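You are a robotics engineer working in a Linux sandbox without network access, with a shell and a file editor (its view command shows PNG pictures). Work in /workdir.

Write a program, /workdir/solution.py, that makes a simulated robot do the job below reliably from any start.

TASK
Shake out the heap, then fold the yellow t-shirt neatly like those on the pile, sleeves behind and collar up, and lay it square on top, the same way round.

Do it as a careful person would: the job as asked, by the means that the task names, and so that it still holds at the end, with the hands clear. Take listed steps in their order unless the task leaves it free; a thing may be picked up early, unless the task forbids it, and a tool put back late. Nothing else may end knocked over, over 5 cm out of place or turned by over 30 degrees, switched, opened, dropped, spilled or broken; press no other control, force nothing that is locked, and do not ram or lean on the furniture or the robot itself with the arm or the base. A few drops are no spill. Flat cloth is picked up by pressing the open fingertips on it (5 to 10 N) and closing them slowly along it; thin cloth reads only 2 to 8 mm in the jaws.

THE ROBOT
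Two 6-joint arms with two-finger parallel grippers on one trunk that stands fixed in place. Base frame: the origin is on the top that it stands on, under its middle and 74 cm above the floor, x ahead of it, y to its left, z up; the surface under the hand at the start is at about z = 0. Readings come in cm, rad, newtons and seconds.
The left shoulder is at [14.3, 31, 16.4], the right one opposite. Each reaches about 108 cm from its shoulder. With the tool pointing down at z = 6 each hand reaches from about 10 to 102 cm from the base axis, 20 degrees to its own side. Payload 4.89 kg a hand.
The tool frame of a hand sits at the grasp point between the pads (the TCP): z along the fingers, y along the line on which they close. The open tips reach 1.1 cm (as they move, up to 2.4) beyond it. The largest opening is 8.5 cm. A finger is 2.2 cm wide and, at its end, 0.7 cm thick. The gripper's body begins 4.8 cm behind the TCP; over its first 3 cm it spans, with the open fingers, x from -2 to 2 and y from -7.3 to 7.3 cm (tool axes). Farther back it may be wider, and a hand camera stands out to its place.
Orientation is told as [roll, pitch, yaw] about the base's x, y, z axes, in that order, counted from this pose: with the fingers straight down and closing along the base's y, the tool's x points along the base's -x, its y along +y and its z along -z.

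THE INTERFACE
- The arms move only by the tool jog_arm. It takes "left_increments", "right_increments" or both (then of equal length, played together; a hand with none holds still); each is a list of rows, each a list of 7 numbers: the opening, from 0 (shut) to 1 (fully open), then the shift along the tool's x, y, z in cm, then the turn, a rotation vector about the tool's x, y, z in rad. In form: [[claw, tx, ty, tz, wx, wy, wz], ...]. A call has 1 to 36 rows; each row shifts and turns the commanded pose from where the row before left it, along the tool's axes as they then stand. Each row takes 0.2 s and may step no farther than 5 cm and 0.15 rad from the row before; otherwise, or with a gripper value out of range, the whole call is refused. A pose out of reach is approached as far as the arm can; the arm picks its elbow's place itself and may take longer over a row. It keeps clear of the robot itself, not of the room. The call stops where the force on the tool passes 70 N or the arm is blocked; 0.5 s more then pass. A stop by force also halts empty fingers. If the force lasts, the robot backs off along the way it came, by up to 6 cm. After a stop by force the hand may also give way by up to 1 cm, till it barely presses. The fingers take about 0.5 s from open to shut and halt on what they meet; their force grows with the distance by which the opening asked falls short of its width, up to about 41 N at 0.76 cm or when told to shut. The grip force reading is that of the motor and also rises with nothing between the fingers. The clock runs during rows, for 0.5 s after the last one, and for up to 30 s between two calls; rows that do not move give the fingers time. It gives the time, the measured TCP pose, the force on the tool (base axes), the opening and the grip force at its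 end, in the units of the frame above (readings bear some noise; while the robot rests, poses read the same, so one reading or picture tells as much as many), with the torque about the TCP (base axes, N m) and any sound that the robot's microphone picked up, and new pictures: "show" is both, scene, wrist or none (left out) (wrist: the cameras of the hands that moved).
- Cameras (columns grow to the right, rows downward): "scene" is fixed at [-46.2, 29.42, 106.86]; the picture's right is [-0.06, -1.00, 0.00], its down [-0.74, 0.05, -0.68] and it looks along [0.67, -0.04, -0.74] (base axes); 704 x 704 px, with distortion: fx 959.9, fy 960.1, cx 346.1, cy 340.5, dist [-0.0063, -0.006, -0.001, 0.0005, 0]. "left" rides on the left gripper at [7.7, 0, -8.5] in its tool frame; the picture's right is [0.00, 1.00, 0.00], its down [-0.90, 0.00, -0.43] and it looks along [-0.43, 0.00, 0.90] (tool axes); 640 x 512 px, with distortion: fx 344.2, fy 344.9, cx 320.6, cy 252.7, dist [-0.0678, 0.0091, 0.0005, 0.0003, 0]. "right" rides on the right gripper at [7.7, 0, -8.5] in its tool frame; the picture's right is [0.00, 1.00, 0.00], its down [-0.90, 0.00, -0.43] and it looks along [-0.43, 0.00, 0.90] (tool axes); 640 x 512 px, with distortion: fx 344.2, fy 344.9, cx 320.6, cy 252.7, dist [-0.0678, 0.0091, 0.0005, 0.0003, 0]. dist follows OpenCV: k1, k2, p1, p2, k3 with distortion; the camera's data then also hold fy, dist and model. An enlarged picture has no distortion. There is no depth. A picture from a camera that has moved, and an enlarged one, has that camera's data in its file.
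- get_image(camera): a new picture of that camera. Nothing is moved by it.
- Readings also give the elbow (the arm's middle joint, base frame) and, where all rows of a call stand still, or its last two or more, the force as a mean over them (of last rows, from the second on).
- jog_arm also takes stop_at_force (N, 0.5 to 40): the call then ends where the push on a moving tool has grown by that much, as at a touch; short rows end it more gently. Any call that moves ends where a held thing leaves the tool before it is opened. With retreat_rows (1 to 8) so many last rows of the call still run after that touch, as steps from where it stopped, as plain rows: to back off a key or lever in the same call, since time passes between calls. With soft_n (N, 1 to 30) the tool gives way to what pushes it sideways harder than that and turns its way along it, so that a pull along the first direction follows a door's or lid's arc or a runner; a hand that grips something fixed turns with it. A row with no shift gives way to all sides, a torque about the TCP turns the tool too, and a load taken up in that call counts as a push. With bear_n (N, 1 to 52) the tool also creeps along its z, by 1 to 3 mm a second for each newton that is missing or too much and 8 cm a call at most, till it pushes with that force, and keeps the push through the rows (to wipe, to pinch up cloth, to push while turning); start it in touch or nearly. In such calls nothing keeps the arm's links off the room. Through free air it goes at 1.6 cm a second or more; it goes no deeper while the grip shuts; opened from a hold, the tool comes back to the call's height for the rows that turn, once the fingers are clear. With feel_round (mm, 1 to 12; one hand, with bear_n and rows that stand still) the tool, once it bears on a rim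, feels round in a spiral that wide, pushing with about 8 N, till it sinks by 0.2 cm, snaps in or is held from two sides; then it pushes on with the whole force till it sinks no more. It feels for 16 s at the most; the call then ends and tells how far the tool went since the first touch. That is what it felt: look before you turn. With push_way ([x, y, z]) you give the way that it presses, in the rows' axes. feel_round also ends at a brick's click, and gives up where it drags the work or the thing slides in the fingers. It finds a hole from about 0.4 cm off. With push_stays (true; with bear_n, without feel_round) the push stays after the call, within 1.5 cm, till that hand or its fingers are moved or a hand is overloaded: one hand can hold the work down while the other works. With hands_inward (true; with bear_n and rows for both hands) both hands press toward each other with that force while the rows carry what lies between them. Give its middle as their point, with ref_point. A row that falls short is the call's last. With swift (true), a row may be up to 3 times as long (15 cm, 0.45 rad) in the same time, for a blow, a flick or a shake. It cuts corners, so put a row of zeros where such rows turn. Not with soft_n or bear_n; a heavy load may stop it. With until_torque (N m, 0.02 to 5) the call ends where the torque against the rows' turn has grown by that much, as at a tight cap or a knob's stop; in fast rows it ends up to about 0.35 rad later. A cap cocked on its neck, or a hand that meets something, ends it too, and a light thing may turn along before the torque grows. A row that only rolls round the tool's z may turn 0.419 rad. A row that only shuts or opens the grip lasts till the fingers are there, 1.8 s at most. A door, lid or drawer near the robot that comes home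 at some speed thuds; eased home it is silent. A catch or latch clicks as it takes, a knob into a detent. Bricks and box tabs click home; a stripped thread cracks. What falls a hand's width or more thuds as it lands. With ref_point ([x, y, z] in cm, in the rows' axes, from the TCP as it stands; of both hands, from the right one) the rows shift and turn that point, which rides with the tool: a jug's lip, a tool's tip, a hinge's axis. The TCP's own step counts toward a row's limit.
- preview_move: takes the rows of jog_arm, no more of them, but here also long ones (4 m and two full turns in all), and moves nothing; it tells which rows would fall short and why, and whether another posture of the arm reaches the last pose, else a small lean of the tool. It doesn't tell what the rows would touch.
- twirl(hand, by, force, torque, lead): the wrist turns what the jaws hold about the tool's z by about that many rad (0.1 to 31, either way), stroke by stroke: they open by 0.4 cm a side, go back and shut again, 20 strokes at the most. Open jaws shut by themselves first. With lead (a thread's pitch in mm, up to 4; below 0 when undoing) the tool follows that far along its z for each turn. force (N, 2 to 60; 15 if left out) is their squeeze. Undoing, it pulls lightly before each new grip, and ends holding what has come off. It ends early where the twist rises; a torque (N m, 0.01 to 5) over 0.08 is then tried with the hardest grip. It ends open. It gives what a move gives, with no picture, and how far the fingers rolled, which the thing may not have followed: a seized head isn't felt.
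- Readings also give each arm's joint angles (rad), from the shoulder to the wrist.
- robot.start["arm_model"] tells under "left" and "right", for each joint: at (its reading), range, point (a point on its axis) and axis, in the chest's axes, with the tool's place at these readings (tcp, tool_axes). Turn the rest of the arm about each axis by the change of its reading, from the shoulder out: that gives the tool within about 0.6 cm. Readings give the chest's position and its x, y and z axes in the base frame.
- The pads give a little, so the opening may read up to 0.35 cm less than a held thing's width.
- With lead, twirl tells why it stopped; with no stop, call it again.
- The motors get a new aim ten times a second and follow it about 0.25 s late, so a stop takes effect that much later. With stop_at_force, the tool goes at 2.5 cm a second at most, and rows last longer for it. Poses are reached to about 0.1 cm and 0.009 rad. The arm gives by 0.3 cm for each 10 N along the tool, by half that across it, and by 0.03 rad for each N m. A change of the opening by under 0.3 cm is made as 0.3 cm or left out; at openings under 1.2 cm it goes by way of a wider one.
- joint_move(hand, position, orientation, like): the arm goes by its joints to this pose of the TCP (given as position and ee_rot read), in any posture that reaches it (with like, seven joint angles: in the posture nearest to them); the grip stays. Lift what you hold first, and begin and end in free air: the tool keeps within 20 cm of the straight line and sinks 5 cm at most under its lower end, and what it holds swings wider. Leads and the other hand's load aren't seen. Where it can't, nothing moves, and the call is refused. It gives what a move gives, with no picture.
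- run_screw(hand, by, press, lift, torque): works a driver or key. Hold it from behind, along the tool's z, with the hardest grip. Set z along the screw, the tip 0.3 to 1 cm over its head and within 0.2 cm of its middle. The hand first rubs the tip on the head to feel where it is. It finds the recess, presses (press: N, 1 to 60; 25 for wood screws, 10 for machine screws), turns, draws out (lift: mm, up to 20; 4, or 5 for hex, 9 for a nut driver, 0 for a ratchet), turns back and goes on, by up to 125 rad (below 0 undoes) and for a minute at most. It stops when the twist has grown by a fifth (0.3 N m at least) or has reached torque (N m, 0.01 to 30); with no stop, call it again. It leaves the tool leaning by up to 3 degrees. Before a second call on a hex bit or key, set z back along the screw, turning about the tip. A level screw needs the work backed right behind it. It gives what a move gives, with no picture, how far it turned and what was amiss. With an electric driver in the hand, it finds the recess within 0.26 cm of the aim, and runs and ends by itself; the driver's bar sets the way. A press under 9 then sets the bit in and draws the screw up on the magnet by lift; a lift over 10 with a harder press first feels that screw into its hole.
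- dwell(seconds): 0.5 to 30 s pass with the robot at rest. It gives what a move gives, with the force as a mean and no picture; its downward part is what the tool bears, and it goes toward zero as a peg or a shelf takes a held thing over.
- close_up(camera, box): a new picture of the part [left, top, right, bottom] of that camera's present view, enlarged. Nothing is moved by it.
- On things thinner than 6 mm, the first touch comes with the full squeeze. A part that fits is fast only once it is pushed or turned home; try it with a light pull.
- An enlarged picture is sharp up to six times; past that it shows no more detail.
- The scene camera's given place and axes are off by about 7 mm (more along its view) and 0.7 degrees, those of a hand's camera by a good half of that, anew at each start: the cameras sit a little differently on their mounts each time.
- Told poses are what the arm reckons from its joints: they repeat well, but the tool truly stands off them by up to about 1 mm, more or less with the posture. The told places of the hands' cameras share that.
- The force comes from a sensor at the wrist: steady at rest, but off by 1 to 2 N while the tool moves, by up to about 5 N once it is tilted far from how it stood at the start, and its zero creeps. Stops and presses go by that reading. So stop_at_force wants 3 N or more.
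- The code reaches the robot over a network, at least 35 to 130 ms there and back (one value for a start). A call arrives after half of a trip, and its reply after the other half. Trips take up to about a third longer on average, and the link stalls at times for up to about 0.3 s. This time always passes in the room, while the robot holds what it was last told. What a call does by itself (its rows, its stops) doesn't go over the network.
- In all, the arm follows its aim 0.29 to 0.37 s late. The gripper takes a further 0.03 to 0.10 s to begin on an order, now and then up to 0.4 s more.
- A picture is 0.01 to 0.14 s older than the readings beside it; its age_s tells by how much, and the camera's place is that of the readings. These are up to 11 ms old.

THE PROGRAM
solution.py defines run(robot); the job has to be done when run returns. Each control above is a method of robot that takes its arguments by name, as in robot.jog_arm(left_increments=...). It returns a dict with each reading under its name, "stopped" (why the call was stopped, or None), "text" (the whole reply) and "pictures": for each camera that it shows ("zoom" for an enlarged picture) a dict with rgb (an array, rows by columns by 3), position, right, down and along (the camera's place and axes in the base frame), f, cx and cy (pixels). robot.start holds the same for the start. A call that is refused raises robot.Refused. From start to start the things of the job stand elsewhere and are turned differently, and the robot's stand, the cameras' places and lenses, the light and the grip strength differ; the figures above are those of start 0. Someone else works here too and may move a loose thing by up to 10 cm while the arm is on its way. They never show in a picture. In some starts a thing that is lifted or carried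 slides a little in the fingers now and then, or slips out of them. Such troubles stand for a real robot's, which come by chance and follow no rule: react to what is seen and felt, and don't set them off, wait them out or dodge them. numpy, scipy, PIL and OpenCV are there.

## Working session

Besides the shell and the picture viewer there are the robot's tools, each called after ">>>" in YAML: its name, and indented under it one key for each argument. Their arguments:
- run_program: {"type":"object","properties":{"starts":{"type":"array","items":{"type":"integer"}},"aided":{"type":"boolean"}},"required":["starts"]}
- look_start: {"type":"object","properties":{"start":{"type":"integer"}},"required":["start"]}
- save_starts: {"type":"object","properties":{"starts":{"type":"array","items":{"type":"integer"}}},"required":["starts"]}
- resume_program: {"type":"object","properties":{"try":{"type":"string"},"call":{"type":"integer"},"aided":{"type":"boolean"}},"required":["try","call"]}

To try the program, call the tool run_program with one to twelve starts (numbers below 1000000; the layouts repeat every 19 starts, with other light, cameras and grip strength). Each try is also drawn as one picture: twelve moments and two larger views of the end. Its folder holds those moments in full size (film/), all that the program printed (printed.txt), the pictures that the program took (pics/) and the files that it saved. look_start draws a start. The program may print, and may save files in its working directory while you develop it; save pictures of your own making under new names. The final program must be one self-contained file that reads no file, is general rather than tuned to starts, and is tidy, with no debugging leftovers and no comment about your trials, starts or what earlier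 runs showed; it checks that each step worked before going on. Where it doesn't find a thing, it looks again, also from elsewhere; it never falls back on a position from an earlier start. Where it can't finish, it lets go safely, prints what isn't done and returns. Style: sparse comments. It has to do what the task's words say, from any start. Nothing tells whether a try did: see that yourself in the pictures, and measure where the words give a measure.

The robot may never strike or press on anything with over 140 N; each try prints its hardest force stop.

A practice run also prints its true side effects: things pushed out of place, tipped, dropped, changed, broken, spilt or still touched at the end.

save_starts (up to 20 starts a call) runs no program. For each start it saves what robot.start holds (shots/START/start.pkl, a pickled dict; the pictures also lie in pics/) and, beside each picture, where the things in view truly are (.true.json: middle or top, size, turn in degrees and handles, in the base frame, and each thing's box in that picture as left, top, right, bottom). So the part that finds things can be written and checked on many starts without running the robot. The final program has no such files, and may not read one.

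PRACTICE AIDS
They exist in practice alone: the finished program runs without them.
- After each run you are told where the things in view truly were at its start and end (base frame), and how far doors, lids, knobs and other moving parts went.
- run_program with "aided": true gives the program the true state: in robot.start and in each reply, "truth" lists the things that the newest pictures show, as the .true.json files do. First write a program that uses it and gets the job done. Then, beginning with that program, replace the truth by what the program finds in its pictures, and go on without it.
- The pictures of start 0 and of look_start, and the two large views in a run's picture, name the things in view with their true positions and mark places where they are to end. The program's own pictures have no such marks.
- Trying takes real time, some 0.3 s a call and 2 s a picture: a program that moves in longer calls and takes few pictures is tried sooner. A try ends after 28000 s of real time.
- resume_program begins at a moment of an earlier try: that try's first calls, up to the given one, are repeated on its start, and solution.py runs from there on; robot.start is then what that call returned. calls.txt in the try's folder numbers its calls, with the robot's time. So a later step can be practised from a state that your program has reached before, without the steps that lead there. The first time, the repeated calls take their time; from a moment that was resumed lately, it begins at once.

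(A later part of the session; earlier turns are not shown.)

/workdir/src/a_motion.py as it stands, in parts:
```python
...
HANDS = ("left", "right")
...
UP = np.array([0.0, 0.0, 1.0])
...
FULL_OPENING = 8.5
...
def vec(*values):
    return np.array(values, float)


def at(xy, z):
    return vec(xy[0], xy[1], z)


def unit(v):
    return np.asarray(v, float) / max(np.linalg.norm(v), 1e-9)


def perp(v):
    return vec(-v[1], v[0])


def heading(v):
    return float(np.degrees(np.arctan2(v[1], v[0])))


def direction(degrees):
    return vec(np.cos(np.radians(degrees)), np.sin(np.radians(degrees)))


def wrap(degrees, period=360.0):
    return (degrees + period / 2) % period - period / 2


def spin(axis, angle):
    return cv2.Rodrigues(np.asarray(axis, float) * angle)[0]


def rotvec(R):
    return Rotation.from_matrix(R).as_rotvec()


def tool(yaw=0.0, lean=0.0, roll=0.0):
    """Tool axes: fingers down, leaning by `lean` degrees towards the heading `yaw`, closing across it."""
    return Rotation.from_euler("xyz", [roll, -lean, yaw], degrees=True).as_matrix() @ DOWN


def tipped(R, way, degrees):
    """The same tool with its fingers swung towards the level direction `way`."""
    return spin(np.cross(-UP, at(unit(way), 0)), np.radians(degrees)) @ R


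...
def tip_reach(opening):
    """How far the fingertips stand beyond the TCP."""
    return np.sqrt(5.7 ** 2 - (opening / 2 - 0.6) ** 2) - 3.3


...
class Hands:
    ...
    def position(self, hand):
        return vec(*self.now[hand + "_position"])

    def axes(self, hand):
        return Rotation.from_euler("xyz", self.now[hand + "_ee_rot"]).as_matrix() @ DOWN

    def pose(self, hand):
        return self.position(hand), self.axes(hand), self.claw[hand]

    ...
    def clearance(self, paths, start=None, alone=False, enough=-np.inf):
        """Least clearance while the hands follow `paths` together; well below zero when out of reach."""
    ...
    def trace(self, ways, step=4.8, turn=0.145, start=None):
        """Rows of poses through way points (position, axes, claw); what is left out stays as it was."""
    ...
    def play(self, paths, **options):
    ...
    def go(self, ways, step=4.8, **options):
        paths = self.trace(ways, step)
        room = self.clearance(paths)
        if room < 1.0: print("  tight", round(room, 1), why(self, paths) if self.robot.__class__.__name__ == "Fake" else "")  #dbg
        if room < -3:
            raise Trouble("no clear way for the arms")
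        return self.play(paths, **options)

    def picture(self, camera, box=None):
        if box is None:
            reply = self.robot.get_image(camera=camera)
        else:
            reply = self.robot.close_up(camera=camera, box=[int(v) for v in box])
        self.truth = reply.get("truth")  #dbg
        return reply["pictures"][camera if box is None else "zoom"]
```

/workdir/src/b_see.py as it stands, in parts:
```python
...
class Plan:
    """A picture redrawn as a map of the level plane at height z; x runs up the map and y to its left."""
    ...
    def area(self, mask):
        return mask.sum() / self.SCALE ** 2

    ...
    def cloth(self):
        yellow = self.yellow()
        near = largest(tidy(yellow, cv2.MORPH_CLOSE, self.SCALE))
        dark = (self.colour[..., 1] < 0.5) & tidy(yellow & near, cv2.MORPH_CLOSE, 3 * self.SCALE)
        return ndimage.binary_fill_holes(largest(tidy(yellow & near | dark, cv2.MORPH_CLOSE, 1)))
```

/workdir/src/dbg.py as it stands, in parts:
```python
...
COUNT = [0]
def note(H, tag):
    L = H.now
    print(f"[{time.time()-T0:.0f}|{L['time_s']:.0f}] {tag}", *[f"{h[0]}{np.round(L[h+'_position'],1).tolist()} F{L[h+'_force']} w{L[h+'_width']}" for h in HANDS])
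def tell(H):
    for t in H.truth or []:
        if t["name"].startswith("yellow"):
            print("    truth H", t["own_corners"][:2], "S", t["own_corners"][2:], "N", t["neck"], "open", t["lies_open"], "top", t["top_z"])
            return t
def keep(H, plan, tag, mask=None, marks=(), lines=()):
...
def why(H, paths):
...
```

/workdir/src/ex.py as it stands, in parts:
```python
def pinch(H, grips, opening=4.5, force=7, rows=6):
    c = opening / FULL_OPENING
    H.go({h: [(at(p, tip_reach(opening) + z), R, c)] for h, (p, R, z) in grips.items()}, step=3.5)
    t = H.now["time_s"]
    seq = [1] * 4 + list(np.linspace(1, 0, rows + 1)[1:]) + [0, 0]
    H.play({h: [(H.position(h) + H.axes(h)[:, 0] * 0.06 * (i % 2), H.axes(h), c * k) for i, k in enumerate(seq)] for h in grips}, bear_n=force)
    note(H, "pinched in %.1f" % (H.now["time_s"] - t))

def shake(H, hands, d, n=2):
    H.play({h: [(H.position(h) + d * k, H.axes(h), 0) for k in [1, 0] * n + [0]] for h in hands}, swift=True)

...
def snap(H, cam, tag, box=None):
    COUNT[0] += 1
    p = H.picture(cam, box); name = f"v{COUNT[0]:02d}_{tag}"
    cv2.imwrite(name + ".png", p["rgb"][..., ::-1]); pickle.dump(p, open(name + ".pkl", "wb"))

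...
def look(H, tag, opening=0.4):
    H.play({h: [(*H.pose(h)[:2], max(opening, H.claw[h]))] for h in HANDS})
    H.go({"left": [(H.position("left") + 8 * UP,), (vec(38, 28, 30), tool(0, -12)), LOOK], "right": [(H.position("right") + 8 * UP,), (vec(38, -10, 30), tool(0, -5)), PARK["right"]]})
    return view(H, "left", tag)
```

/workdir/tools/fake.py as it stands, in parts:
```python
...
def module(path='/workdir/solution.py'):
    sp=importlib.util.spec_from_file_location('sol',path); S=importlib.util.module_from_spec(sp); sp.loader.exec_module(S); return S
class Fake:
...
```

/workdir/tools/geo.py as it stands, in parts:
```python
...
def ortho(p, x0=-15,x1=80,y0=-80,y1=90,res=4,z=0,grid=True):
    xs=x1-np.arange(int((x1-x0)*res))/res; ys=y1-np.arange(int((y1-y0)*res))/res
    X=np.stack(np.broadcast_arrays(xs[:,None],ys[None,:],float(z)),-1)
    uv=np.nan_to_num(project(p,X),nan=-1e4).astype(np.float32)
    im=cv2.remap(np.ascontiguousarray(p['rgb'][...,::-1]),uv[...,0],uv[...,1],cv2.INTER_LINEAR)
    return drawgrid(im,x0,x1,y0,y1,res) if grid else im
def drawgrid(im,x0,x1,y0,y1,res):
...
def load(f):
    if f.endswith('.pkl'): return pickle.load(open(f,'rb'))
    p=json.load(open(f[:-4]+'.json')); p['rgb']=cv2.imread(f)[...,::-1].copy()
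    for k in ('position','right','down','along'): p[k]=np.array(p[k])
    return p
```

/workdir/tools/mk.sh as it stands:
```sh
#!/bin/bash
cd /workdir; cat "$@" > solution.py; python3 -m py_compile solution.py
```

```bash
cd /workdir; cat > tools/ov.py <<'E'
import sys; sys.path.insert(0,'/workdir/tools')
from geo import *
# ov.py out x0 x1 y0 y1 res z files...
out=sys.argv[1]; x0,x1,y0,y1,res,z=map(float,sys.argv[2:8]); ims=[]
for f in sys.argv[8:]:
    im=ortho(load(f),x0,x1,y0,y1,res,z,grid=False).astype(np.float32)
    im=np.clip(im*(215/max(np.percentile(im,97),1)),0,255).astype(np.uint8)
    im=drawgrid(im,x0,x1,y0,y1,res); cv2.putText(im,f[-32:],(30,12),0,0.4,(0,0,255)); ims.append(im)
cols=max(1,min(len(ims),1700//ims[0].shape[1]))
while len(ims)%cols: ims.append(ims[0]*0)
cv2.imwrite(out,np.vstack([np.hstack(ims[i:i+cols]) for i in range(0,len(ims),cols)]))
E
python3 tools/ov.py view/a.png 8 64 -22 48 12 1 runs/006_start14/v05_spread.pkl runs/007_start14/v07_flat.pkl
```

```text
(no output)
```

View /workdir/view/a.png

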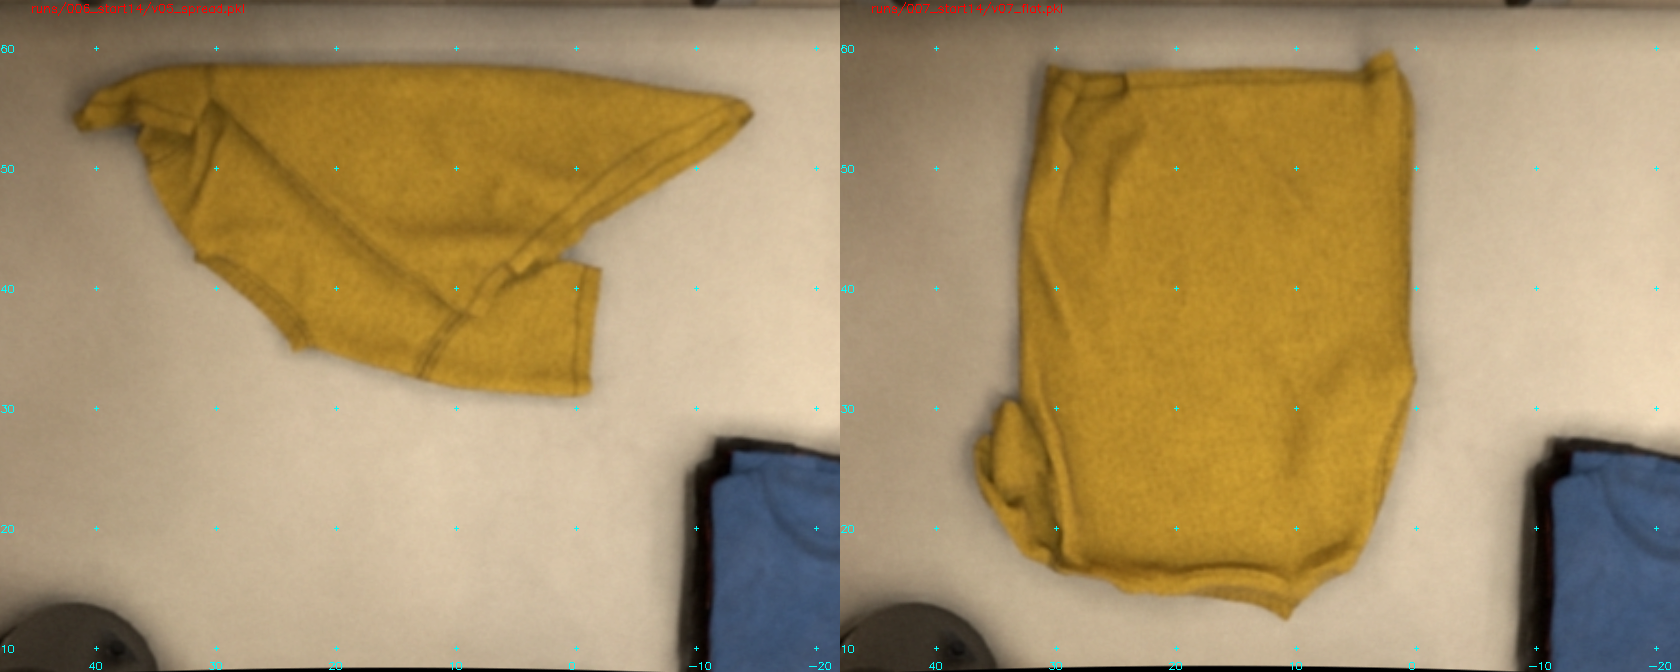

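```bash
cd /workdir; cat > src/e6.py <<'E'

def run(robot):
    H = Hands(robot); H.walls = vec(64, 55.5)
    eL, nL = vec(50.8, 35.7), unit(vec(0.35, -0.93))
    eR, nR = vec(32.6, 13.3), unit(vec(0.97, -0.23))
    gL, gR = eL + 1.0 * nL, eR + 1.0 * nR
    RL = tipped(tool(heading(nL) - 90), direction(heading(nL) + 90), 15); RR = tool(heading(nR) + 90)
    H.go({"left": [(at(gL, 25), RL, 0.5), (at(gL, 10),)], "right": [(vec(35, 0, 25), tool(40), 0.5), (at(gR, 10), RR)]})
    pinch(H, {"left": (gL, RL, 0.9), "right": (gR, RR, 0.9)}, opening=4.2)
    D = 27.0
    def pair(x, z, lean, y=17, twist=0, inward=0):
        return {"left": (vec(x, y + D / 2, z), tipped(tool(-90 - twist, inward), (1, 0), lean)), "right": (vec(x, y - D / 2, z), tipped(tool(90 + twist, inward), (1, 0), lean))}
    H.go({h: [(at(H.position(h), 15),), pair(45, 50, 0)[h]] for h in HANDS}); note(H, "up")
    shake(H, HANDS, vec(0, 0, -8))
    snap(H, "scene", "hang"); tell(H)
    for tag, kw in [("in25", dict(inward=25)), ("in25tw40", dict(inward=25, twist=40)), ("tw40", dict(twist=40)), ("tw0", {})]:
        H.go({h: [pair(45, 50, 0, **kw)[h]] for h in HANDS}); note(H, tag)
        snap(H, "scene", tag); tell(H)
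    H.go({h: [pair(54, 44, 20)[h], pair(54, 39, 20)[h], pair(24, 12, -15)[h]] for h in HANDS}, step=4)
    snap(H, "scene", "half"); tell(H)
    H.go({h: [pair(18, 3.2, -20)[h]] for h in HANDS}, step=4); note(H, "laid")
    snap(H, "scene", "laid"); tell(H)
    look(H, "flat")
E
tools/mk.sh src/a_motion.py src/b_see.py src/dbg.py src/ex.py src/e6.py; cat /tmp/f.py; cat tools/fake.py; python3 /tmp/f.py
```

```text
import sys,os,pickle; sys.path.insert(0,'/workdir/tools')
from fake import *
S=module(); os.makedirs('/tmp/fk',exist_ok=True); os.chdir('/tmp/fk')
def draw(F): return [([(20,18),(38,18),(38,36),(20,36)],1,(160,120,25))]
F=Fake(S,14,draw); H=S.Hands(F); H.walls=S.vec(64,55.5); H.go({"left":[S.LOOK],"right":[S.PARK["right"]]})
F.start=dict(F.st); S.run(F)
"""Kinematic stand-in for the robot: catches crashes and unreachable ways before a real run."""
import sys, pickle, numpy as np, importlib.util, os
from scipy.spatial.transform import Rotation as Rot
DOWN=np.diag([-1.,1,-1])
def module(path='/workdir/solution.py'):
    sp=importlib.util.spec_from_file_location('sol',path); S=importlib.util.module_from_spec(sp); sp.loader.exec_module(S); return S
class Fake:
    class Refused(Exception): pass
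    def __init__(s,S,start=14,draw=None):
        s.S=S; s.start=pickle.load(open(f'/workdir/shots/{start}/start.pkl','rb')); s.st=dict(s.start)
        s.arms={h:S.Arm(s.start['arm_model'][h],np.array(s.start['chest position'])) for h in S.HANDS}
        s.draw=draw; s.log=[]
    def jog_arm(s,left_increments=None,right_increments=None,**kw):
        st=dict(s.st); n=0
        for h,rows in(('left',left_increments),('right',right_increments)):
            if rows is None: continue
            assert 1<=len(rows)<=36; n=len(rows)
            p=np.array(st[h+'_position']); R=Rot.from_euler('xyz',st[h+'_ee_rot']).as_matrix()@DOWN
            q=np.array(st[h+'_joint angles'])[s.S.Arm.JOINTS]
            for r in rows:
                m=3 if kw.get('swift') else 1
                assert 0<=r[0]<=1 and np.linalg.norm(r[1:4])<=5*m and np.linalg.norm(r[4:])<=.15*m,r
                p=p+R@r[1:4]; R=R@Rot.from_rotvec(r[4:]).as_matrix(); q,_=s.arms[h].inverse(p,R,q)
            st[h+'_position']=list(p); st[h+'_ee_rot']=list(Rot.from_matrix(R@DOWN).as_euler('xyz')); st[h+'_width']=max(0.3,rows[-1][0]*8.5)
            st[h+'_joint angles']=list(np.insert(q,2,0))
        st['time_s']+=n*.2+.6; st['stopped']=None; s.st=st; s.log.append(st); return st
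    def dwell(s,seconds): s.st=dict(s.st,time_s=s.st['time_s']+seconds); return s.st
    def get_image(s,camera):
        if camera=='scene': return dict(pictures={'scene':s.start['pictures']['scene']})
        p=np.array(s.st[camera+'_position']); R=Rot.from_euler('xyz',s.st[camera+'_ee_rot']).as_matrix()@DOWN
        pic=dict(position=p+R@[7.7,0,-8.5],right=R@[0,1,0],down=R@[-.9026,0,-.4305],along=R@[-.4305,0,.9026],f=344.2,cx=320.,cy=253.)
        im=np.full((512,640,3),(170,155,135),np.uint8)
        import cv2
        for poly,z,col in s.draw(s):
            uv=s.S.project(pic,np.c_[np.array(poly,float),np.full(len(poly),z)]); cv2.fillPoly(im,[uv.round().astype(np.int32)],col)
        pic['rgb']=im; return dict(pictures={camera:pic})
[0|12] pinched in 3.0 l[51.2, 34.8, 3.1] F[0.0, 0.0, 0.0] w0.3 r[33.6, 13.0, 3.1] F[0.0, 0.0, 0.0] w0.3
[0|15] up l[45.0, 30.5, 50.0] F[0.0, 0.0, 0.0] w0.3 r[45.0, 3.5, 50.0] F[0.0, 0.0, 0.0] w0.3
[0|18] in25 l[45.0, 30.5, 50.0] F[0.0, 0.0, 0.0] w0.3 r[45.0, 3.5, 50.0] F[0.0, 0.0, 0.0] w0.3
[0|19] in25tw40 l[45.0, 30.5, 50.0] F[0.0, 0.0, 0.0] w0.3 r[45.0, 3.5, 50.0] F[0.0, 0.0, 0.0] w0.3
[0|21] tw40 l[45.0, 30.5, 50.0] F[0.0, 0.0, 0.0] w0.3 r[45.0, 3.5, 50.0] F[0.0, 0.0, 0.0] w0.3
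[0|22] tw0 l[45.0, 30.5, 50.0] F[0.0, 0.0, 0.0] w0.3 r[45.0, 3.5, 50.0] F[0.0, 0.0, 0.0] w0.3
[1|27] laid l[18.0, 30.5, 3.2] F[0.0, 0.0, 0.0] w0.3 r[18.0, 3.5, 3.2] F[0.0, 0.0, 0.0] w0.3
  tight 0.9 ('own', 'palm', ('left', 0, [18.0, 30.0, 7.0]))
    area 327
```

>>> resume_program:
  try: "006_start14"
  call: 41
  aided: true

```text
start 14: the program ran to its end; ended at 141 s after 21 calls; force stops 0; side effects: paint tee is still touched; picture: runs/008_start14/film.png
truly, at the start (base frame, cm): yellow t-shirt middle [30.5, 26.7, 3.5], its own corners (two of the hem, then the upper outer ends) [[22.4, 27.7, 0.2], [30.2, 29.0, 0.1], [31.4, 16.7, 0.1], [24.9, 34.4, 0.3]], the middle of its top edge [39.3, 20.8, 0.2], 17% lying open; folded blue t-shirt middle [14.9, -19.7, 5.2], turned -96.0 degrees; folded red t-shirt middle [15.0, -20.8, 3.1], turned -95.0 degrees
truly, at the end (base frame, cm): yellow t-shirt middle [33.7, 16.7, 0.7], its own corners (two of the hem, then the upper outer ends) [[55.7, 29.7, 0.2], [48.3, -0.2, 0.1], [21.1, -1.2, 0.1], [21.9, 33.7, 0.1]], the middle of its top edge [13.5, 17.0, 0.2], 77% lying open; folded blue t-shirt middle [14.9, -19.7, 5.2], turned -96.0 degrees; folded grey t-shirt middle [15.6, -20.4, 1.0], turned -97.0 degrees; folded red t-shirt middle [15.0, -20.8, 3.1], turned -95.0 degrees
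[186|120] pinched in 8.7 l[51.3, 34.8, 2.7] F[-1.9, 0.3, 12.8] w0.22 r[33.7, 13.1, 2.6] F[1.5, -1.5, 7.1] w0.55
[243|123] up l[45.2, 30.3, 49.8] F[0.2, 0.0, -0.4] w0.22 r[45.0, 3.5, 49.6] F[0.1, 0.0, -0.5] w0.22
    truth H [[49.8, 31.3, 6.4], [47.7, -0.2, 5.0]] S [[36.7, 1.7, 40.1], [42.1, 35.4, 39.8]] N [41.4, 16.5, 43.4] open 0.16 top 49.3
[283|127] in25 l[45.0, 30.5, 50.1] F[-0.3, -0.1, 0.0] w0.22 r[45.0, 3.5, 50.1] F[-0.4, -0.2, -0.5] w0.22
    truth H [[49.9, 25.8, 7.4], [51.5, 4.1, 5.8]] S [[43.1, -4.8, 38.9], [43.7, 33.7, 38.7]] N [41.6, 16.7, 45.1] open 0.16 top 50.8
[299|129] in25tw40 l[45.0, 30.5, 50.0] F[-0.2, 0.0, 0.1] w0.22 r[45.0, 3.5, 49.9] F[0.0, 0.3, 0.0] w0.22
    truth H [[48.5, 25.4, 7.4], [50.6, 4.2, 5.7]] S [[51.2, -1.8, 38.5], [46.2, 34.5, 38.8]] N [39.3, 16.5, 45.8] open 0.16 top 50.3
[313|131] tw40 l[45.0, 30.5, 50.0] F[0.4, 0.0, -0.4] w0.22 r[45.0, 3.5, 50.1] F[0.4, -0.1, -0.5] w0.22
    truth H [[51.5, 29.5, 6.9], [46.8, -0.1, 5.5]] S [[49.4, -2.8, 39.2], [45.1, 36.4, 40.3]] N [39.7, 16.4, 45.0] open 0.16 top 49.5
[327|133] tw0 l[45.0, 30.5, 50.0] F[-0.1, 0.2, 0.0] w0.22 r[45.0, 3.5, 50.0] F[0.1, 0.3, -0.5] w0.22
    truth H [[49.5, 31.0, 6.6], [44.8, -0.4, 5.4]] S [[47.0, -2.7, 39.0], [41.7, 35.3, 40.1]] N [41.4, 16.6, 43.9] open 0.15 top 49.5
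    truth H [[56.0, 29.5, 0.2], [50.1, 0.0, 0.1]] S [[23.4, -1.5, 0.4], [22.4, 33.3, 1.4]] N [18.9, 16.5, 6.8] open 0.68 top 11.6
[380|139] laid l[19.6, 30.5, 5.6] F[0.4, 0.0, 0.5] w0.22 r[18.0, 3.5, 3.2] F[0.8, 0.3, 0.4] w0.22
    truth H [[55.7, 29.7, 0.2], [48.3, -0.3, 0.1]] S [[21.2, -1.2, 0.1], [21.9, 33.6, 0.1]] N [14.0, 17.3, 0.2] open 0.76 top 5.2
stopped: stopped in row 1 (left hand): the arm was blocked (arm near the robot's body); the commanded pose is now the measured one
    truth H [[55.7, 29.7, 0.2], [48.3, -0.2, 0.1]] S [[21.1, -1.2, 0.1], [21.9, 33.7, 0.1]] N [13.5, 17.0, 0.2] open 0.77 top 3.7
    area 194
```

```bash
cd /workdir; R=$(ls -d runs/* | tail -1); cat $R/printed.txt; ls $R
```

```text
[186|120] pinched in 8.7 l[51.3, 34.8, 2.7] F[-1.9, 0.3, 12.8] w0.22 r[33.7, 13.1, 2.6] F[1.5, -1.5, 7.1] w0.55
[243|123] up l[45.2, 30.3, 49.8] F[0.2, 0.0, -0.4] w0.22 r[45.0, 3.5, 49.6] F[0.1, 0.0, -0.5] w0.22
    truth H [[49.8, 31.3, 6.4], [47.7, -0.2, 5.0]] S [[36.7, 1.7, 40.1], [42.1, 35.4, 39.8]] N [41.4, 16.5, 43.4] open 0.16 top 49.3
[283|127] in25 l[45.0, 30.5, 50.1] F[-0.3, -0.1, 0.0] w0.22 r[45.0, 3.5, 50.1] F[-0.4, -0.2, -0.5] w0.22
    truth H [[49.9, 25.8, 7.4], [51.5, 4.1, 5.8]] S [[43.1, -4.8, 38.9], [43.7, 33.7, 38.7]] N [41.6, 16.7, 45.1] open 0.16 top 50.8
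[299|129] in25tw40 l[45.0, 30.5, 50.0] F[-0.2, 0.0, 0.1] w0.22 r[45.0, 3.5, 49.9] F[0.0, 0.3, 0.0] w0.22
    truth H [[48.5, 25.4, 7.4], [50.6, 4.2, 5.7]] S [[51.2, -1.8, 38.5], [46.2, 34.5, 38.8]] N [39.3, 16.5, 45.8] open 0.16 top 50.3
[313|131] tw40 l[45.0, 30.5, 50.0] F[0.4, 0.0, -0.4] w0.22 r[45.0, 3.5, 50.1] F[0.4, -0.1, -0.5] w0.22
    truth H [[51.5, 29.5, 6.9], [46.8, -0.1, 5.5]] S [[49.4, -2.8, 39.2], [45.1, 36.4, 40.3]] N [39.7, 16.4, 45.0] open 0.16 top 49.5
[327|133] tw0 l[45.0, 30.5, 50.0] F[-0.1, 0.2, 0.0] w0.22 r[45.0, 3.5, 50.0] F[0.1, 0.3, -0.5] w0.22
    truth H [[49.5, 31.0, 6.6], [44.8, -0.4, 5.4]] S [[47.0, -2.7, 39.0], [41.7, 35.3, 40.1]] N [41.4, 16.6, 43.9] open 0.15 top 49.5
    truth H [[56.0, 29.5, 0.2], [50.1, 0.0, 0.1]] S [[23.4, -1.5, 0.4], [22.4, 33.3, 1.4]] N [18.9, 16.5, 6.8] open 0.68 top 11.6
[380|139] laid l[19.6, 30.5, 5.6] F[0.4, 0.0, 0.5] w0.22 r[18.0, 3.5, 3.2] F[0.8, 0.3, 0.4] w0.22
    truth H [[55.7, 29.7, 0.2], [48.3, -0.3, 0.1]] S [[21.2, -1.2, 0.1], [21.9, 33.6, 0.1]] N [14.0, 17.3, 0.2] open 0.76 top 5.2
stopped: stopped in row 1 (left hand): the arm was blocked (arm near the robot's body); the commanded pose is now the measured one
    truth H [[55.7, 29.7, 0.2], [48.3, -0.2, 0.1]] S [[21.1, -1.2, 0.1], [21.9, 33.7, 0.1]] N [13.5, 17.0, 0.2] open 0.77 top 3.7
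    area 194
calls.txt
film
film.png
pics
printed.txt
solution.py
v01_hang.pkl
v01_hang.png
v02_in25.pkl
v02_in25.png
v03_in25tw40.pkl
v03_in25tw40.png
v04_tw40.pkl
v04_tw40.png
v05_tw0.pkl
v05_tw0.png
v06_half.pkl
v06_half.png
v07_laid.pkl
v07_laid.png
v08_flat.pkl
v08_flat.png
```

```bash
cd /workdir; R=runs/008_start14; python3 - <<'E'
import cv2,glob,numpy as np
fs=sorted(glob.glob('runs/008_start14/v0[1-7]*.png'))
ims=[cv2.resize(cv2.imread(f)[150:590,300:600],None,fx=1.3,fy=1.3) for f in fs]
ims.append(cv2.resize(cv2.imread(sorted(glob.glob('runs/008_start14/film/*'))[-1]),ims[0].shape[1::-1]))
cv2.imwrite('view/a.png',np.vstack([np.hstack(ims[:4]),np.hstack(ims[4:])]))
E
```

```text
(no output)
```

View /workdir/view/a.png

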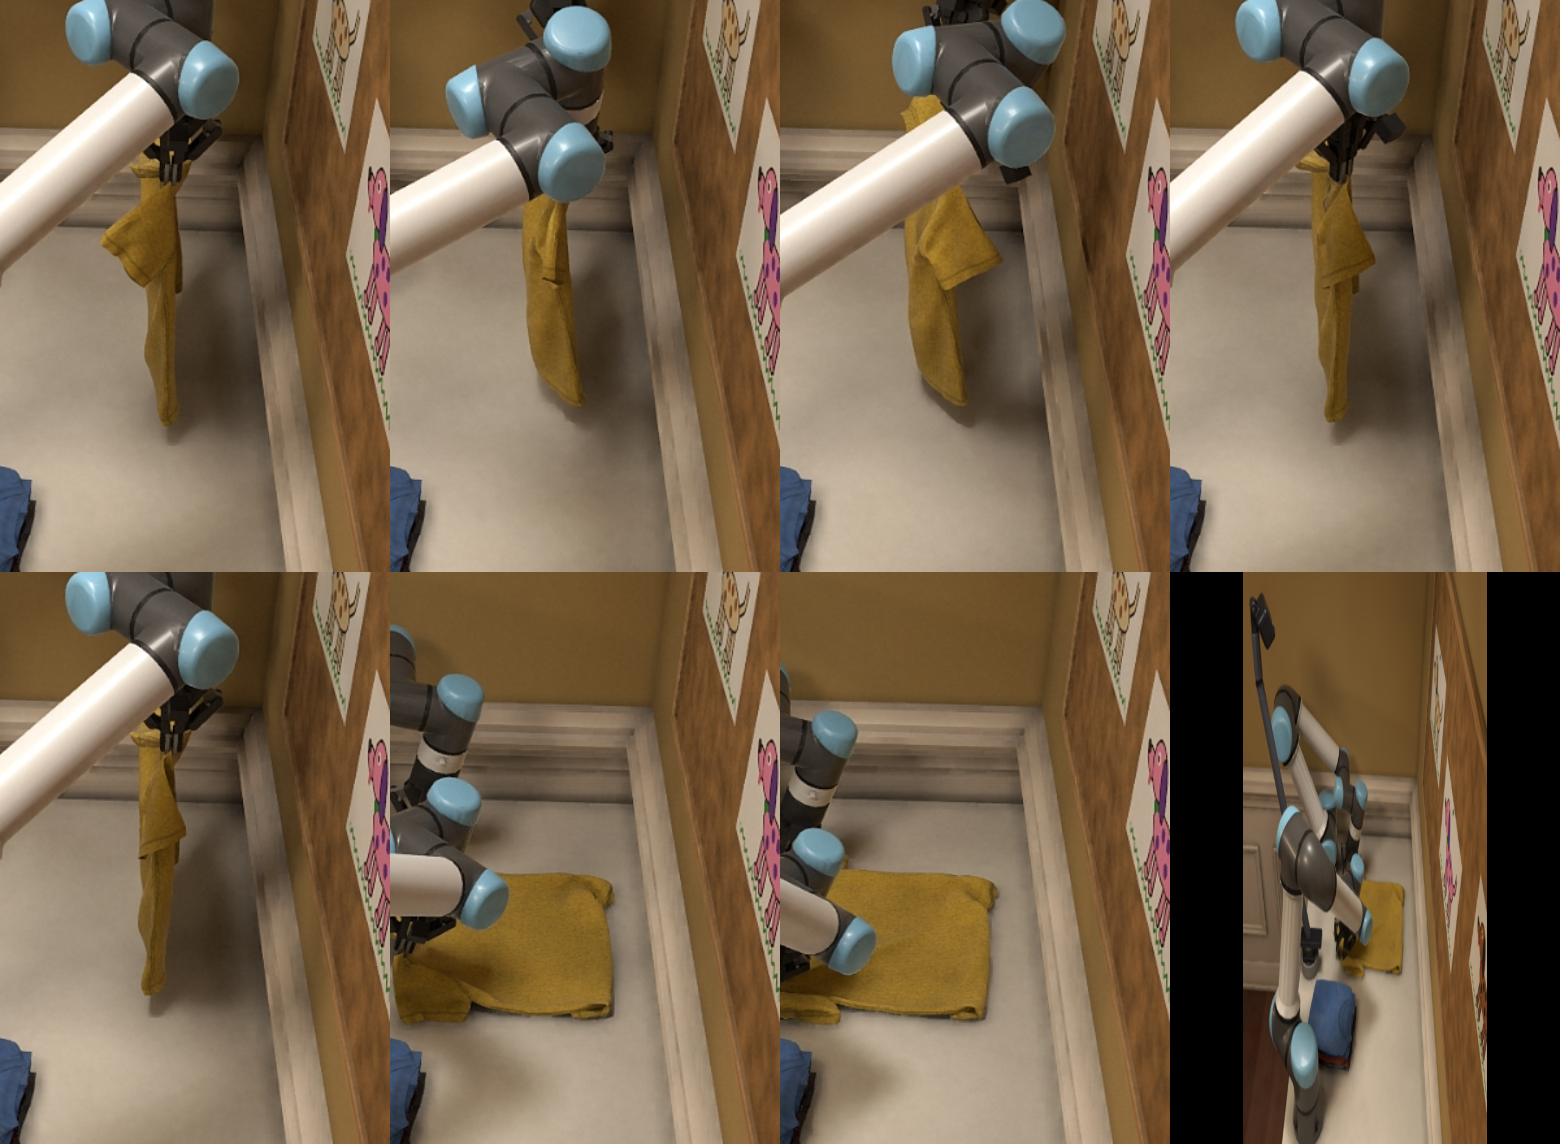

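View /workdir/runs/008_start14/film.png

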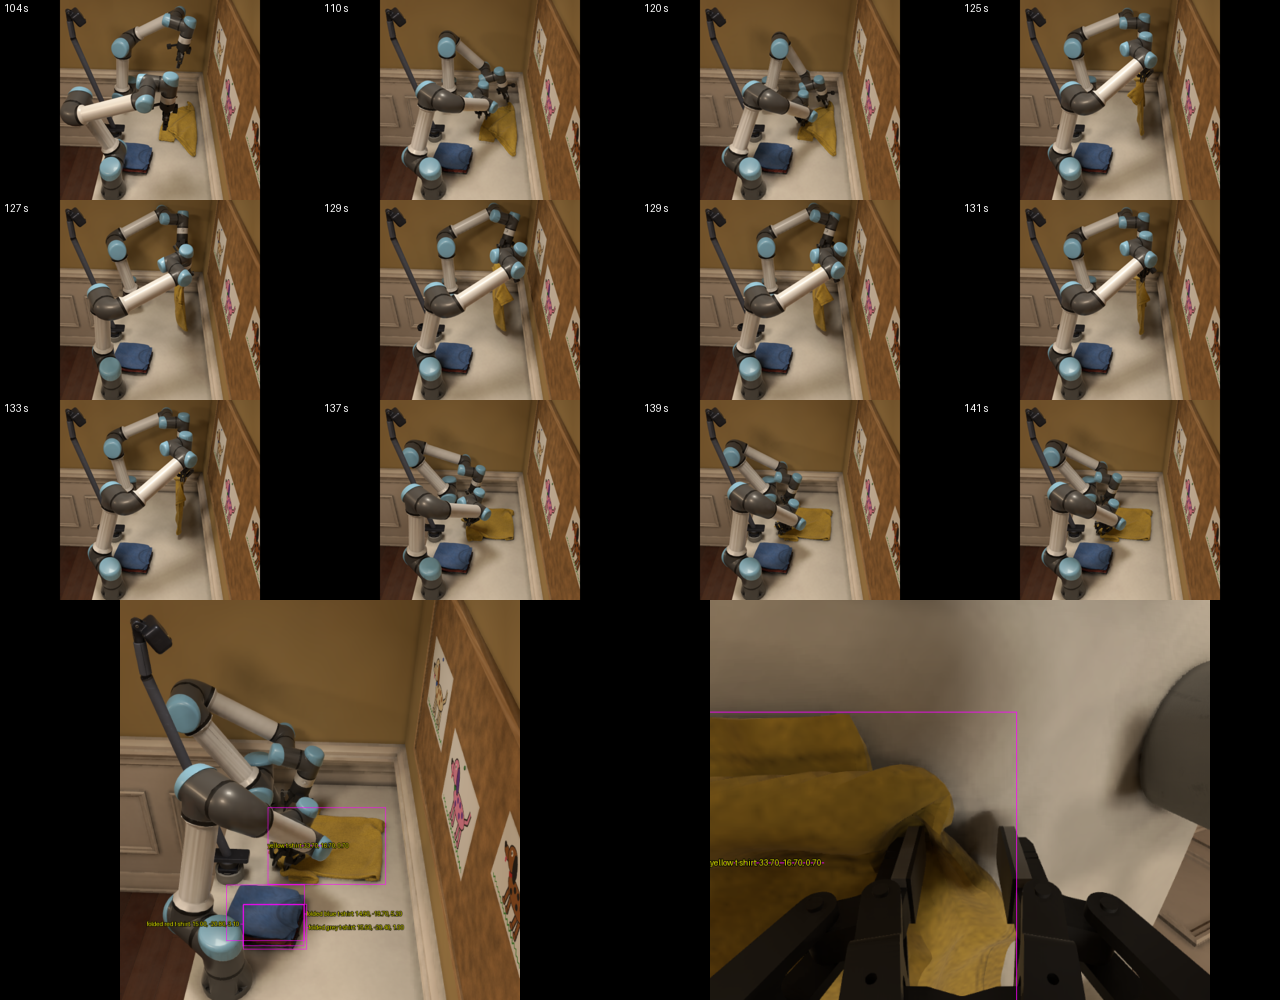

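```bash
cd /workdir; python3 - <<'E'
import json,glob,numpy as np,cv2
ims=[]
W={7:55,9:55,10:55,11:55,12:55,13:55,14:55,17:55,18:55,0:75,2:75}
import pickle
piles={}
for s in range(19):
    T=[]
    for f in glob.glob(f'shots/{s}/**/*.true.json',recursive=True):
        j=json.load(open(f)); j=j if isinstance(j,list) else j.get('things',j)
        T+=j
    b=[t for t in T if 'blue' in t['name']]; y=[t for t in T if 'yellow' in t['name']]
    print(s,W.get(s,65),{k:v for k,v in b[0].items() if k not in('box','name')} if b else None, y[0].get('middle') if y else None)
E
```

```text
0 75 {'centre': [22.9, -15.4, 5.2], 'size': [21.5, 24.4, 2.1], 'yaw': -59.0, 'tilt': 0, 'foot_top_z': [4.1, 6.2]} None
1 65 {'centre': [18.0, -17.6, 5.2], 'size': [21.5, 24.4, 2.1], 'yaw': -82.0, 'tilt': 0, 'foot_top_z': [4.1, 6.2]} None
2 75 {'centre': [22.6, -14.1, 5.2], 'size': [21.5, 24.4, 2.1], 'yaw': -117.0, 'tilt': 0, 'foot_top_z': [4.1, 6.2]} None
3 65 {'centre': [28.7, -20.3, 5.2], 'size': [21.5, 24.4, 2.1], 'yaw': -113.0, 'tilt': 0, 'foot_top_z': [4.1, 6.2]} None
4 65 {'centre': [25.8, -21.8, 5.2], 'size': [21.5, 24.4, 2.1], 'yaw': -78.0, 'tilt': 0, 'foot_top_z': [4.1, 6.2]} None
5 65 None None
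6 65 {'centre': [18.9, -14.4, 5.2], 'size': [21.5, 24.4, 2.1], 'yaw': -91.0, 'tilt': 0, 'foot_top_z': [4.1, 6.2]} None
7 55 None None
8 65 {'centre': [22.2, -19.1, 5.2], 'size': [21.5, 24.4, 2.1], 'yaw': -75.0, 'tilt': 0, 'foot_top_z': [4.1, 6.2]} None
9 55 None None
10 55 {'centre': [24.9, -22.9, 5.2], 'size': [21.5, 24.4, 2.1], 'yaw': -99.0, 'tilt': 0, 'foot_top_z': [4.1, 6.2]} None
11 55 {'centre': [30.9, -27.8, 5.2], 'size': [21.5, 24.4, 2.1], 'yaw': -96.0, 'tilt': 0, 'foot_top_z': [4.1, 6.2]} None
12 55 {'centre': [29.8, -22.2, 5.2], 'size': [21.5, 24.4, 2.1], 'yaw': -59.0, 'tilt': 0, 'foot_top_z': [4.1, 6.2]} None
13 55 {'centre': [31.5, -23.2, 5.2], 'size': [21.5, 24.4, 2.1], 'yaw': -86.0, 'tilt': 0, 'foot_top_z': [4.1, 6.2]} None
14 55 {'centre': [14.9, -19.7, 5.2], 'size': [21.5, 24.4, 2.1], 'yaw': -96.0, 'tilt': 0, 'foot_top_z': [4.1, 6.2]} None
15 65 {'centre': [27.5, -25.4, 5.2], 'size': [21.5, 24.4, 2.1], 'yaw': -69.0, 'tilt': 0, 'foot_top_z': [4.1, 6.2]} None
16 65 {'centre': [21.5, -21.6, 5.2], 'size': [21.5, 24.4, 2.1], 'yaw': -94.0, 'tilt': 0, 'foot_top_z': [4.1, 6.2]} None
17 55 {'centre': [15.7, -21.4, 5.2], 'size': [21.5, 24.4, 2.1], 'yaw': -99.0, 'tilt': 0, 'foot_top_z': [4.1, 6.2]} None
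18 55 {'centre': [25.6, -21.0, 5.2], 'size': [21.5, 24.4, 2.1], 'yaw': -66.0, 'tilt': 0, 'foot_top_z': [4.1, 6.2]} None
```

```bash
cd /workdir; cat > src/ex2.py <<'E'


def pinch(H, grips, opening=4.2, force=7, rows=6):
    """grips: hand -> (centre, axes, height of the cloth)"""
    c = opening / FULL_OPENING
    reach = tip_reach(opening)
    H.go({h: [(at(p, z + 0.2) - R[:, 2] * reach + UP * 1.1 * abs(R[2, 0]), R, c)] for h, (p, R, z) in grips.items()}, step=3.5)
    t = H.now["time_s"]
    seq = [1] * 4 + list(np.linspace(1, 0, rows + 1)[1:]) + [0, 0]
    H.play({h: [(H.position(h) + H.axes(h)[:, 0] * 0.06 * (i % 2), H.axes(h), c * k) for i, k in enumerate(seq)] for h in grips}, bear_n=force)
    note(H, "pinched in %.1f" % (H.now["time_s"] - t))

def shake(H, hands, d, n=2):
    H.play({h: [(H.position(h) + d * k, H.axes(h), 0) for k in [1, 0] * n + [0]] for h in hands}, swift=True)

def view(H, h, tag):
    P = Plan(H.picture(h), 0.6, H.walls); m = P.cloth()
    keep(H, P, tag, m); t = tell(H); print("    area", round(P.area(m)))
    return P, m, t

def snap(H, cam, tag, box=None):
    COUNT[0] += 1
    p = H.picture(cam, box); name = f"v{COUNT[0]:02d}_{tag}"
    cv2.imwrite(name + ".png", p["rgb"][..., ::-1]); pickle.dump(p, open(name + ".pkl", "wb"))

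PARK = {"left": (vec(32, 32, 58), tool(-20, 5), 1.0), "right": (vec(38, -22, 38), tool(10, -5), 0.5)}
LOOK = (vec(42, 17, 50), tool(0, -14), 1.0)
def look(H, tag, opening=0.35):
    H.play({h: [(*H.pose(h)[:2], max(opening, H.claw[h]))] for h in HANDS})
    ways = {h: [(H.position(h) - 6 * H.axes(h)[:, 2],)] for h in HANDS}
    ways["left"] += [(vec(42, 26, 28), tool(-20, -12)), LOOK]; ways["right"] += [(vec(40, -12, 26), tool(20, -5)), PARK["right"]]
    H.go(ways)
    return view(H, "left", tag)

def tips(p, R, claw=0.0):
    """pose with the shut fingertips at p"""
    return p - 2.4 * R[:, 2], R, claw

def best(H, hand, options, cap=4.0):
    """options: list of (cost, way)"""
    top = None
    for cost, way in sorted(options, key=lambda o: o[0]):
        if top is not None and cap - cost <= top[0]:
            break
        room = H.clearance(H.trace({hand: way}, 14, 0.6), alone=True, enough=-np.inf if top is None else top[0] + cost)
        if top is None or min(room, cap) - cost > top[0]:
            top = (min(room, cap) - cost, way, room, cost)
    print("   ", hand, "room", round(top[2], 1), "cost", round(top[3], 2))
    return top[1]

def grips_along(closing, slack=(0, -20, 20)):
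    """(cost, axes) of tools that close along a level direction"""
    out = []
    for dy in slack:
        for flip in (0, 180):
            yaw = wrap(heading(closing) - 90 + dy + flip)
            for lean in (0, -15, 15, -30, 30, -42, 42):
                out.append((abs(dy) / 30 + abs(lean) / 25 + abs(yaw) / 300, tool(yaw, lean)))
    return out
E
cat > src/e7.py <<'E'

def previews(H):
    rng = np.random.default_rng(0); out = []
    p0, R0, _ = H.pose("left")
    n = 0
    while len(out) < 45 and n < 3000:
        n += 1
        p = vec(rng.uniform(12, 26), rng.uniform(18, 46), rng.uniform(3, 14)); R = tipped(tool(rng.uniform(-150, 60)), direction(rng.uniform(90, 270)), rng.uniform(0, 45)); claw = rng.choice([0, 0.5])
        paths = H.trace({"left": [(p + vec(12, -3, 10), R, claw), (p,)]}, 15, 0.6)
        room = H.clearance(paths)
        if not -2 < room < 5: continue
        w = why(H, paths)
        if w[0] not in ("own", "ownfore"): continue
        pm = p + vec(12, -3, 10)
        r = H.robot.preview_move(left_increments=[[float(claw), *map(float, R0.T @ (pm - p0)), *map(float, rotvec(R0.T @ R))], [float(claw), *map(float, R.T @ (p - pm)), 0, 0, 0]])
        out.append((room, w, p, R, claw, r["text"]))
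    pickle.dump(out, open("previews.dat", "wb"))

def run(robot):
    H = Hands(robot); H.walls = vec(64, 55.5)
    eL, nL = vec(50.8, 35.7), unit(vec(0.35, -0.93))
    eR, nR = vec(32.6, 13.3), unit(vec(0.97, -0.23))
    gL, gR = eL + 1.2 * nL, eR + 1.0 * nR
    RL = tipped(tool(heading(nL) - 90), direction(heading(nL) + 90), 15); RR = tool(heading(nR) + 90)
    H.go({"left": [(at(gL, 25), RL, 0.5), (at(gL, 10),)], "right": [(vec(35, 0, 25), tool(40), 0.5), (at(gR, 10), RR)]})
    pinch(H, {"left": (gL, RL, 0.7), "right": (gR, RR, 0.7)})
    D = 27.0; C = 18.5
    def pair(x, z, lean, y=C, twist=0, inward=0):
        return {"left": (vec(x, y + D / 2, z), tipped(tool(-90 - twist, inward), (1, 0), lean)), "right": (vec(x, y - D / 2, z), tipped(tool(90 + twist, inward), (1, 0), lean))}
    H.go({h: [(at(H.position(h), 15),), pair(40, 50, 0)[h]] for h in HANDS}); note(H, "up")
    shake(H, HANDS, vec(0, 0, -8))
    H.go({h: [pair(40, 49, 0, inward=20, twist=30)[h], pair(40, 48, 10)[h], pair(56, 47, 20)[h], pair(36, 24, -5)[h], pair(21, 3.0, -38, inward=15)[h]] for h in HANDS}, step=[4.8, 4.8, 4.8, 4.5, 4]); note(H, "laid")
    P, m, t = look(H, "flat")
    if t is None: return
    hem = np.array(t["own_corners"])[:2, :2]; neck = np.array(t["neck"])[:2]
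    down = unit(hem.mean(0) - neck); side = perp(down)
    ends = sorted(np.array(t["own_corners"])[2:, :2], key=lambda p: -p[1])
    pts = P.xy[m]; ways = {}; grips = {}
    for h, tip, s in zip(HANDS, ends, (1, -1)):
        inward = unit(pts[np.linalg.norm(pts - tip, axis=1) < 4].mean(0) - tip)
        goal = neck + 14 * down + s * 25.7 * side
        natural = unit(-s * side - 0.1 * down)
        turn = spin(UP, np.radians(np.clip(wrap(heading(natural) - heading(inward)), -60, 60)))
        g = tip + 1.3 * inward; to = goal + 2.6 * natural
        way = best(H, h, [(c, [(at(g, 4) - 12 * R[:, 2], R, 0.5), tips(at(g, 0.3), R, 0.5), tips(at((g + to) / 2 + s * side, 4), turn @ R), tips(at(to, 1), turn @ R)]) for c, R in grips_along(inward, (0, -20, 20, -40, 40))])
        ways[h] = way; grips[h] = (g, way[0][1], 0.7)
        print("   ", h, tip, inward.round(2), goal.round(1))
    H.go({h: ways[h][:1] for h in HANDS})
    pinch(H, grips)
    H.go({h: ways[h][2:] for h in HANDS}, step=3); note(H, "pulled")
    look(H, "spread")
    if robot.__class__.__name__ != "Fake": previews(H)
E
tools/mk.sh src/a_motion.py src/b_see.py src/dbg.py src/ex2.py src/e7.py; cat > /tmp/f.py <<'E'
import sys,os,pickle; sys.path.insert(0,'/workdir/tools')
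from fake import *
S=module(); os.makedirs('/tmp/fk',exist_ok=True); os.chdir('/tmp/fk')
def draw(F): return [([(15,13),(15,24),(20,33),(22,36),(33,37),(35,35),(60,35),(60,2),(35,2),(33,0),(22,0),(20,4)],1,(160,120,25))]
F=Fake(S,14,draw); H=S.Hands(F); H.walls=S.vec(64,55.5); H.go({"left":[S.LOOK],"right":[S.PARK["right"]]})
g=F.get_image
F.get_image=lambda camera: dict(g(camera),truth=[dict(name='yellow',own_corners=[[60,35,0],[60,2,0],[22,0,0],[22,36,0]],neck=[15,18.5,0],lies_open=1,top_z=1)])
F.start=dict(F.st); S.run(F)
E
time python3 /tmp/f.py
```

```text
[0|11] pinched in 3.0 l[50.7, 34.4, 3.3] F[0.0, 0.0, 0.0] w0.3 r[33.6, 13.0, 3.1] F[0.0, 0.0, 0.0] w0.3
[0|14] up l[40.0, 32.0, 50.0] F[0.0, 0.0, 0.0] w0.3 r[40.0, 5.0, 50.0] F[0.0, 0.0, 0.0] w0.3
[0|22] laid l[21.0, 32.0, 3.0] F[0.0, 0.0, 0.0] w0.3 r[21.0, 5.0, 3.0] F[0.0, 0.0, 0.0] w0.3
    truth H [[60, 35, 0], [60, 2, 0]] S [[22, 0, 0], [22, 36, 0]] N [15, 18.5, 0] open 1 top 1
    area 1480
    left room 4.4 cost 2.5
    left [22 36] [ 0.5  -0.87] [29.  44.2]
    right room 4.7 cost 0.1
    right [22  0] [0.52 0.86] [29.  -7.2]
[1|36] pinched in 3.0 l[23.3, 34.8, 3.3] F[0.0, 0.0, 0.0] w0.3 r[22.6, 1.1, 3.1] F[0.0, 0.0, 0.0] w0.3
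[1|38] pulled l[29.2, 41.2, 3.3] F[0.0, 0.0, 0.0] w0.3 r[28.7, -4.6, 3.4] F[0.0, 0.0, 0.0] w0.3
    truth H [[60, 35, 0], [60, 2, 0]] S [[22, 0, 0], [22, 36, 0]] N [15, 18.5, 0] open 1 top 1
    area 1480
real	0m2.592s
user	0m2.305s
sys	0m0.234s
```

>>> resume_program:
  try: "006_start14"
  call: 41
  aided: true

```text
start 14: the program ran to its end; ended at 164 s after 61 calls; force stops 0; side effects: none; picture: runs/009_start14/film.png
truly, at the start (base frame, cm): yellow t-shirt middle [30.5, 26.7, 3.5], its own corners (two of the hem, then the upper outer ends) [[22.4, 27.7, 0.2], [30.2, 29.0, 0.1], [31.4, 16.7, 0.1], [24.9, 34.4, 0.3]], the middle of its top edge [39.3, 20.8, 0.2], 17% lying open; folded blue t-shirt middle [14.9, -19.7, 5.2], turned -96.0 degrees; folded red t-shirt middle [15.0, -20.8, 3.1], turned -95.0 degrees
truly, at the end (base frame, cm): yellow t-shirt middle [35.9, 21.0, 0.8], its own corners (two of the hem, then the upper outer ends) [[60.2, 34.9, 0.2], [57.4, 1.5, 1.5], [25.2, 4.9, 0.1], [24.3, 36.9, 0.1]], the middle of its top edge [21.7, 22.4, 0.5], 71% lying open; folded blue t-shirt middle [14.9, -19.7, 5.2], turned -96.0 degrees; folded red t-shirt middle [15.0, -20.8, 3.1], turned -95.0 degrees; folded grey t-shirt middle [15.6, -20.4, 1.0], turned -97.0 degrees
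[63|116] pinched in 4.4 l[51.0, 34.4, 2.7] F[-1.3, -0.8, 10.0] w0.33 r[33.8, 13.1, 2.6] F[1.0, -1.0, 6.6] w0.3
[96|119] up l[39.9, 31.9, 49.8] F[0.0, 0.0, -0.8] w0.33 r[40.0, 4.8, 49.6] F[0.2, 0.2, -0.7] w0.3
[178|128] laid l[20.9, 31.9, 3.0] F[0.8, 0.2, 1.7] w0.3 r[21.0, 5.0, 3.0] F[1.8, 0.1, 0.3] w0.3
    truth H [[59.5, 35.3, 0.5], [60.8, 1.5, 1.6]] S [[24.5, 2.8, 0.1], [22.8, 33.1, 0.1]] N [14.7, 18.2, 0.2] open 0.85 top 3.5
    area 1492
    left room 4.9 cost 1.87
    left [22.8 33.1] [ 0.37 -0.93] [28.6 44. ]
    right room 7.8 cost 0.08
    right [24.5  2.8] [0.4  0.92] [28.8 -7.4]
[362|148] pinched in 8.2 l[24.2, 31.9, 3.2] F[0.8, 0.4, 7.4] w0.78 r[25.0, 4.1, 2.9] F[1.0, 1.3, 5.3] w0.85
stopped: stopped in row 6 (right hand): the held thing left the tool; the commanded pose is now the measured one
[396|150] pulled l[29.2, 40.8, 2.9] F[0.3, 0.6, 0.2] w0.0 r[28.5, -4.9, 3.1] F[-0.5, 0.2, -0.3] w0.0
    truth H [[60.2, 34.9, 0.2], [57.4, 1.5, 1.5]] S [[25.2, 4.9, 0.1], [24.3, 36.9, 0.1]] N [21.7, 22.4, 0.5] open 0.71 top 4.2
    area 1251
```

```bash
cd /workdir; R=$(ls -d runs/* | tail -1); python3 tools/ov.py view/a.png 5 66 -18 52 12 0.6 $R/v*.pkl; grep -n get_image $R/calls.txt | tail -3
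```

```text
41:41 104.2 s get_image
50:50 134.7 s get_image
57:57 154.6 s get_image
```

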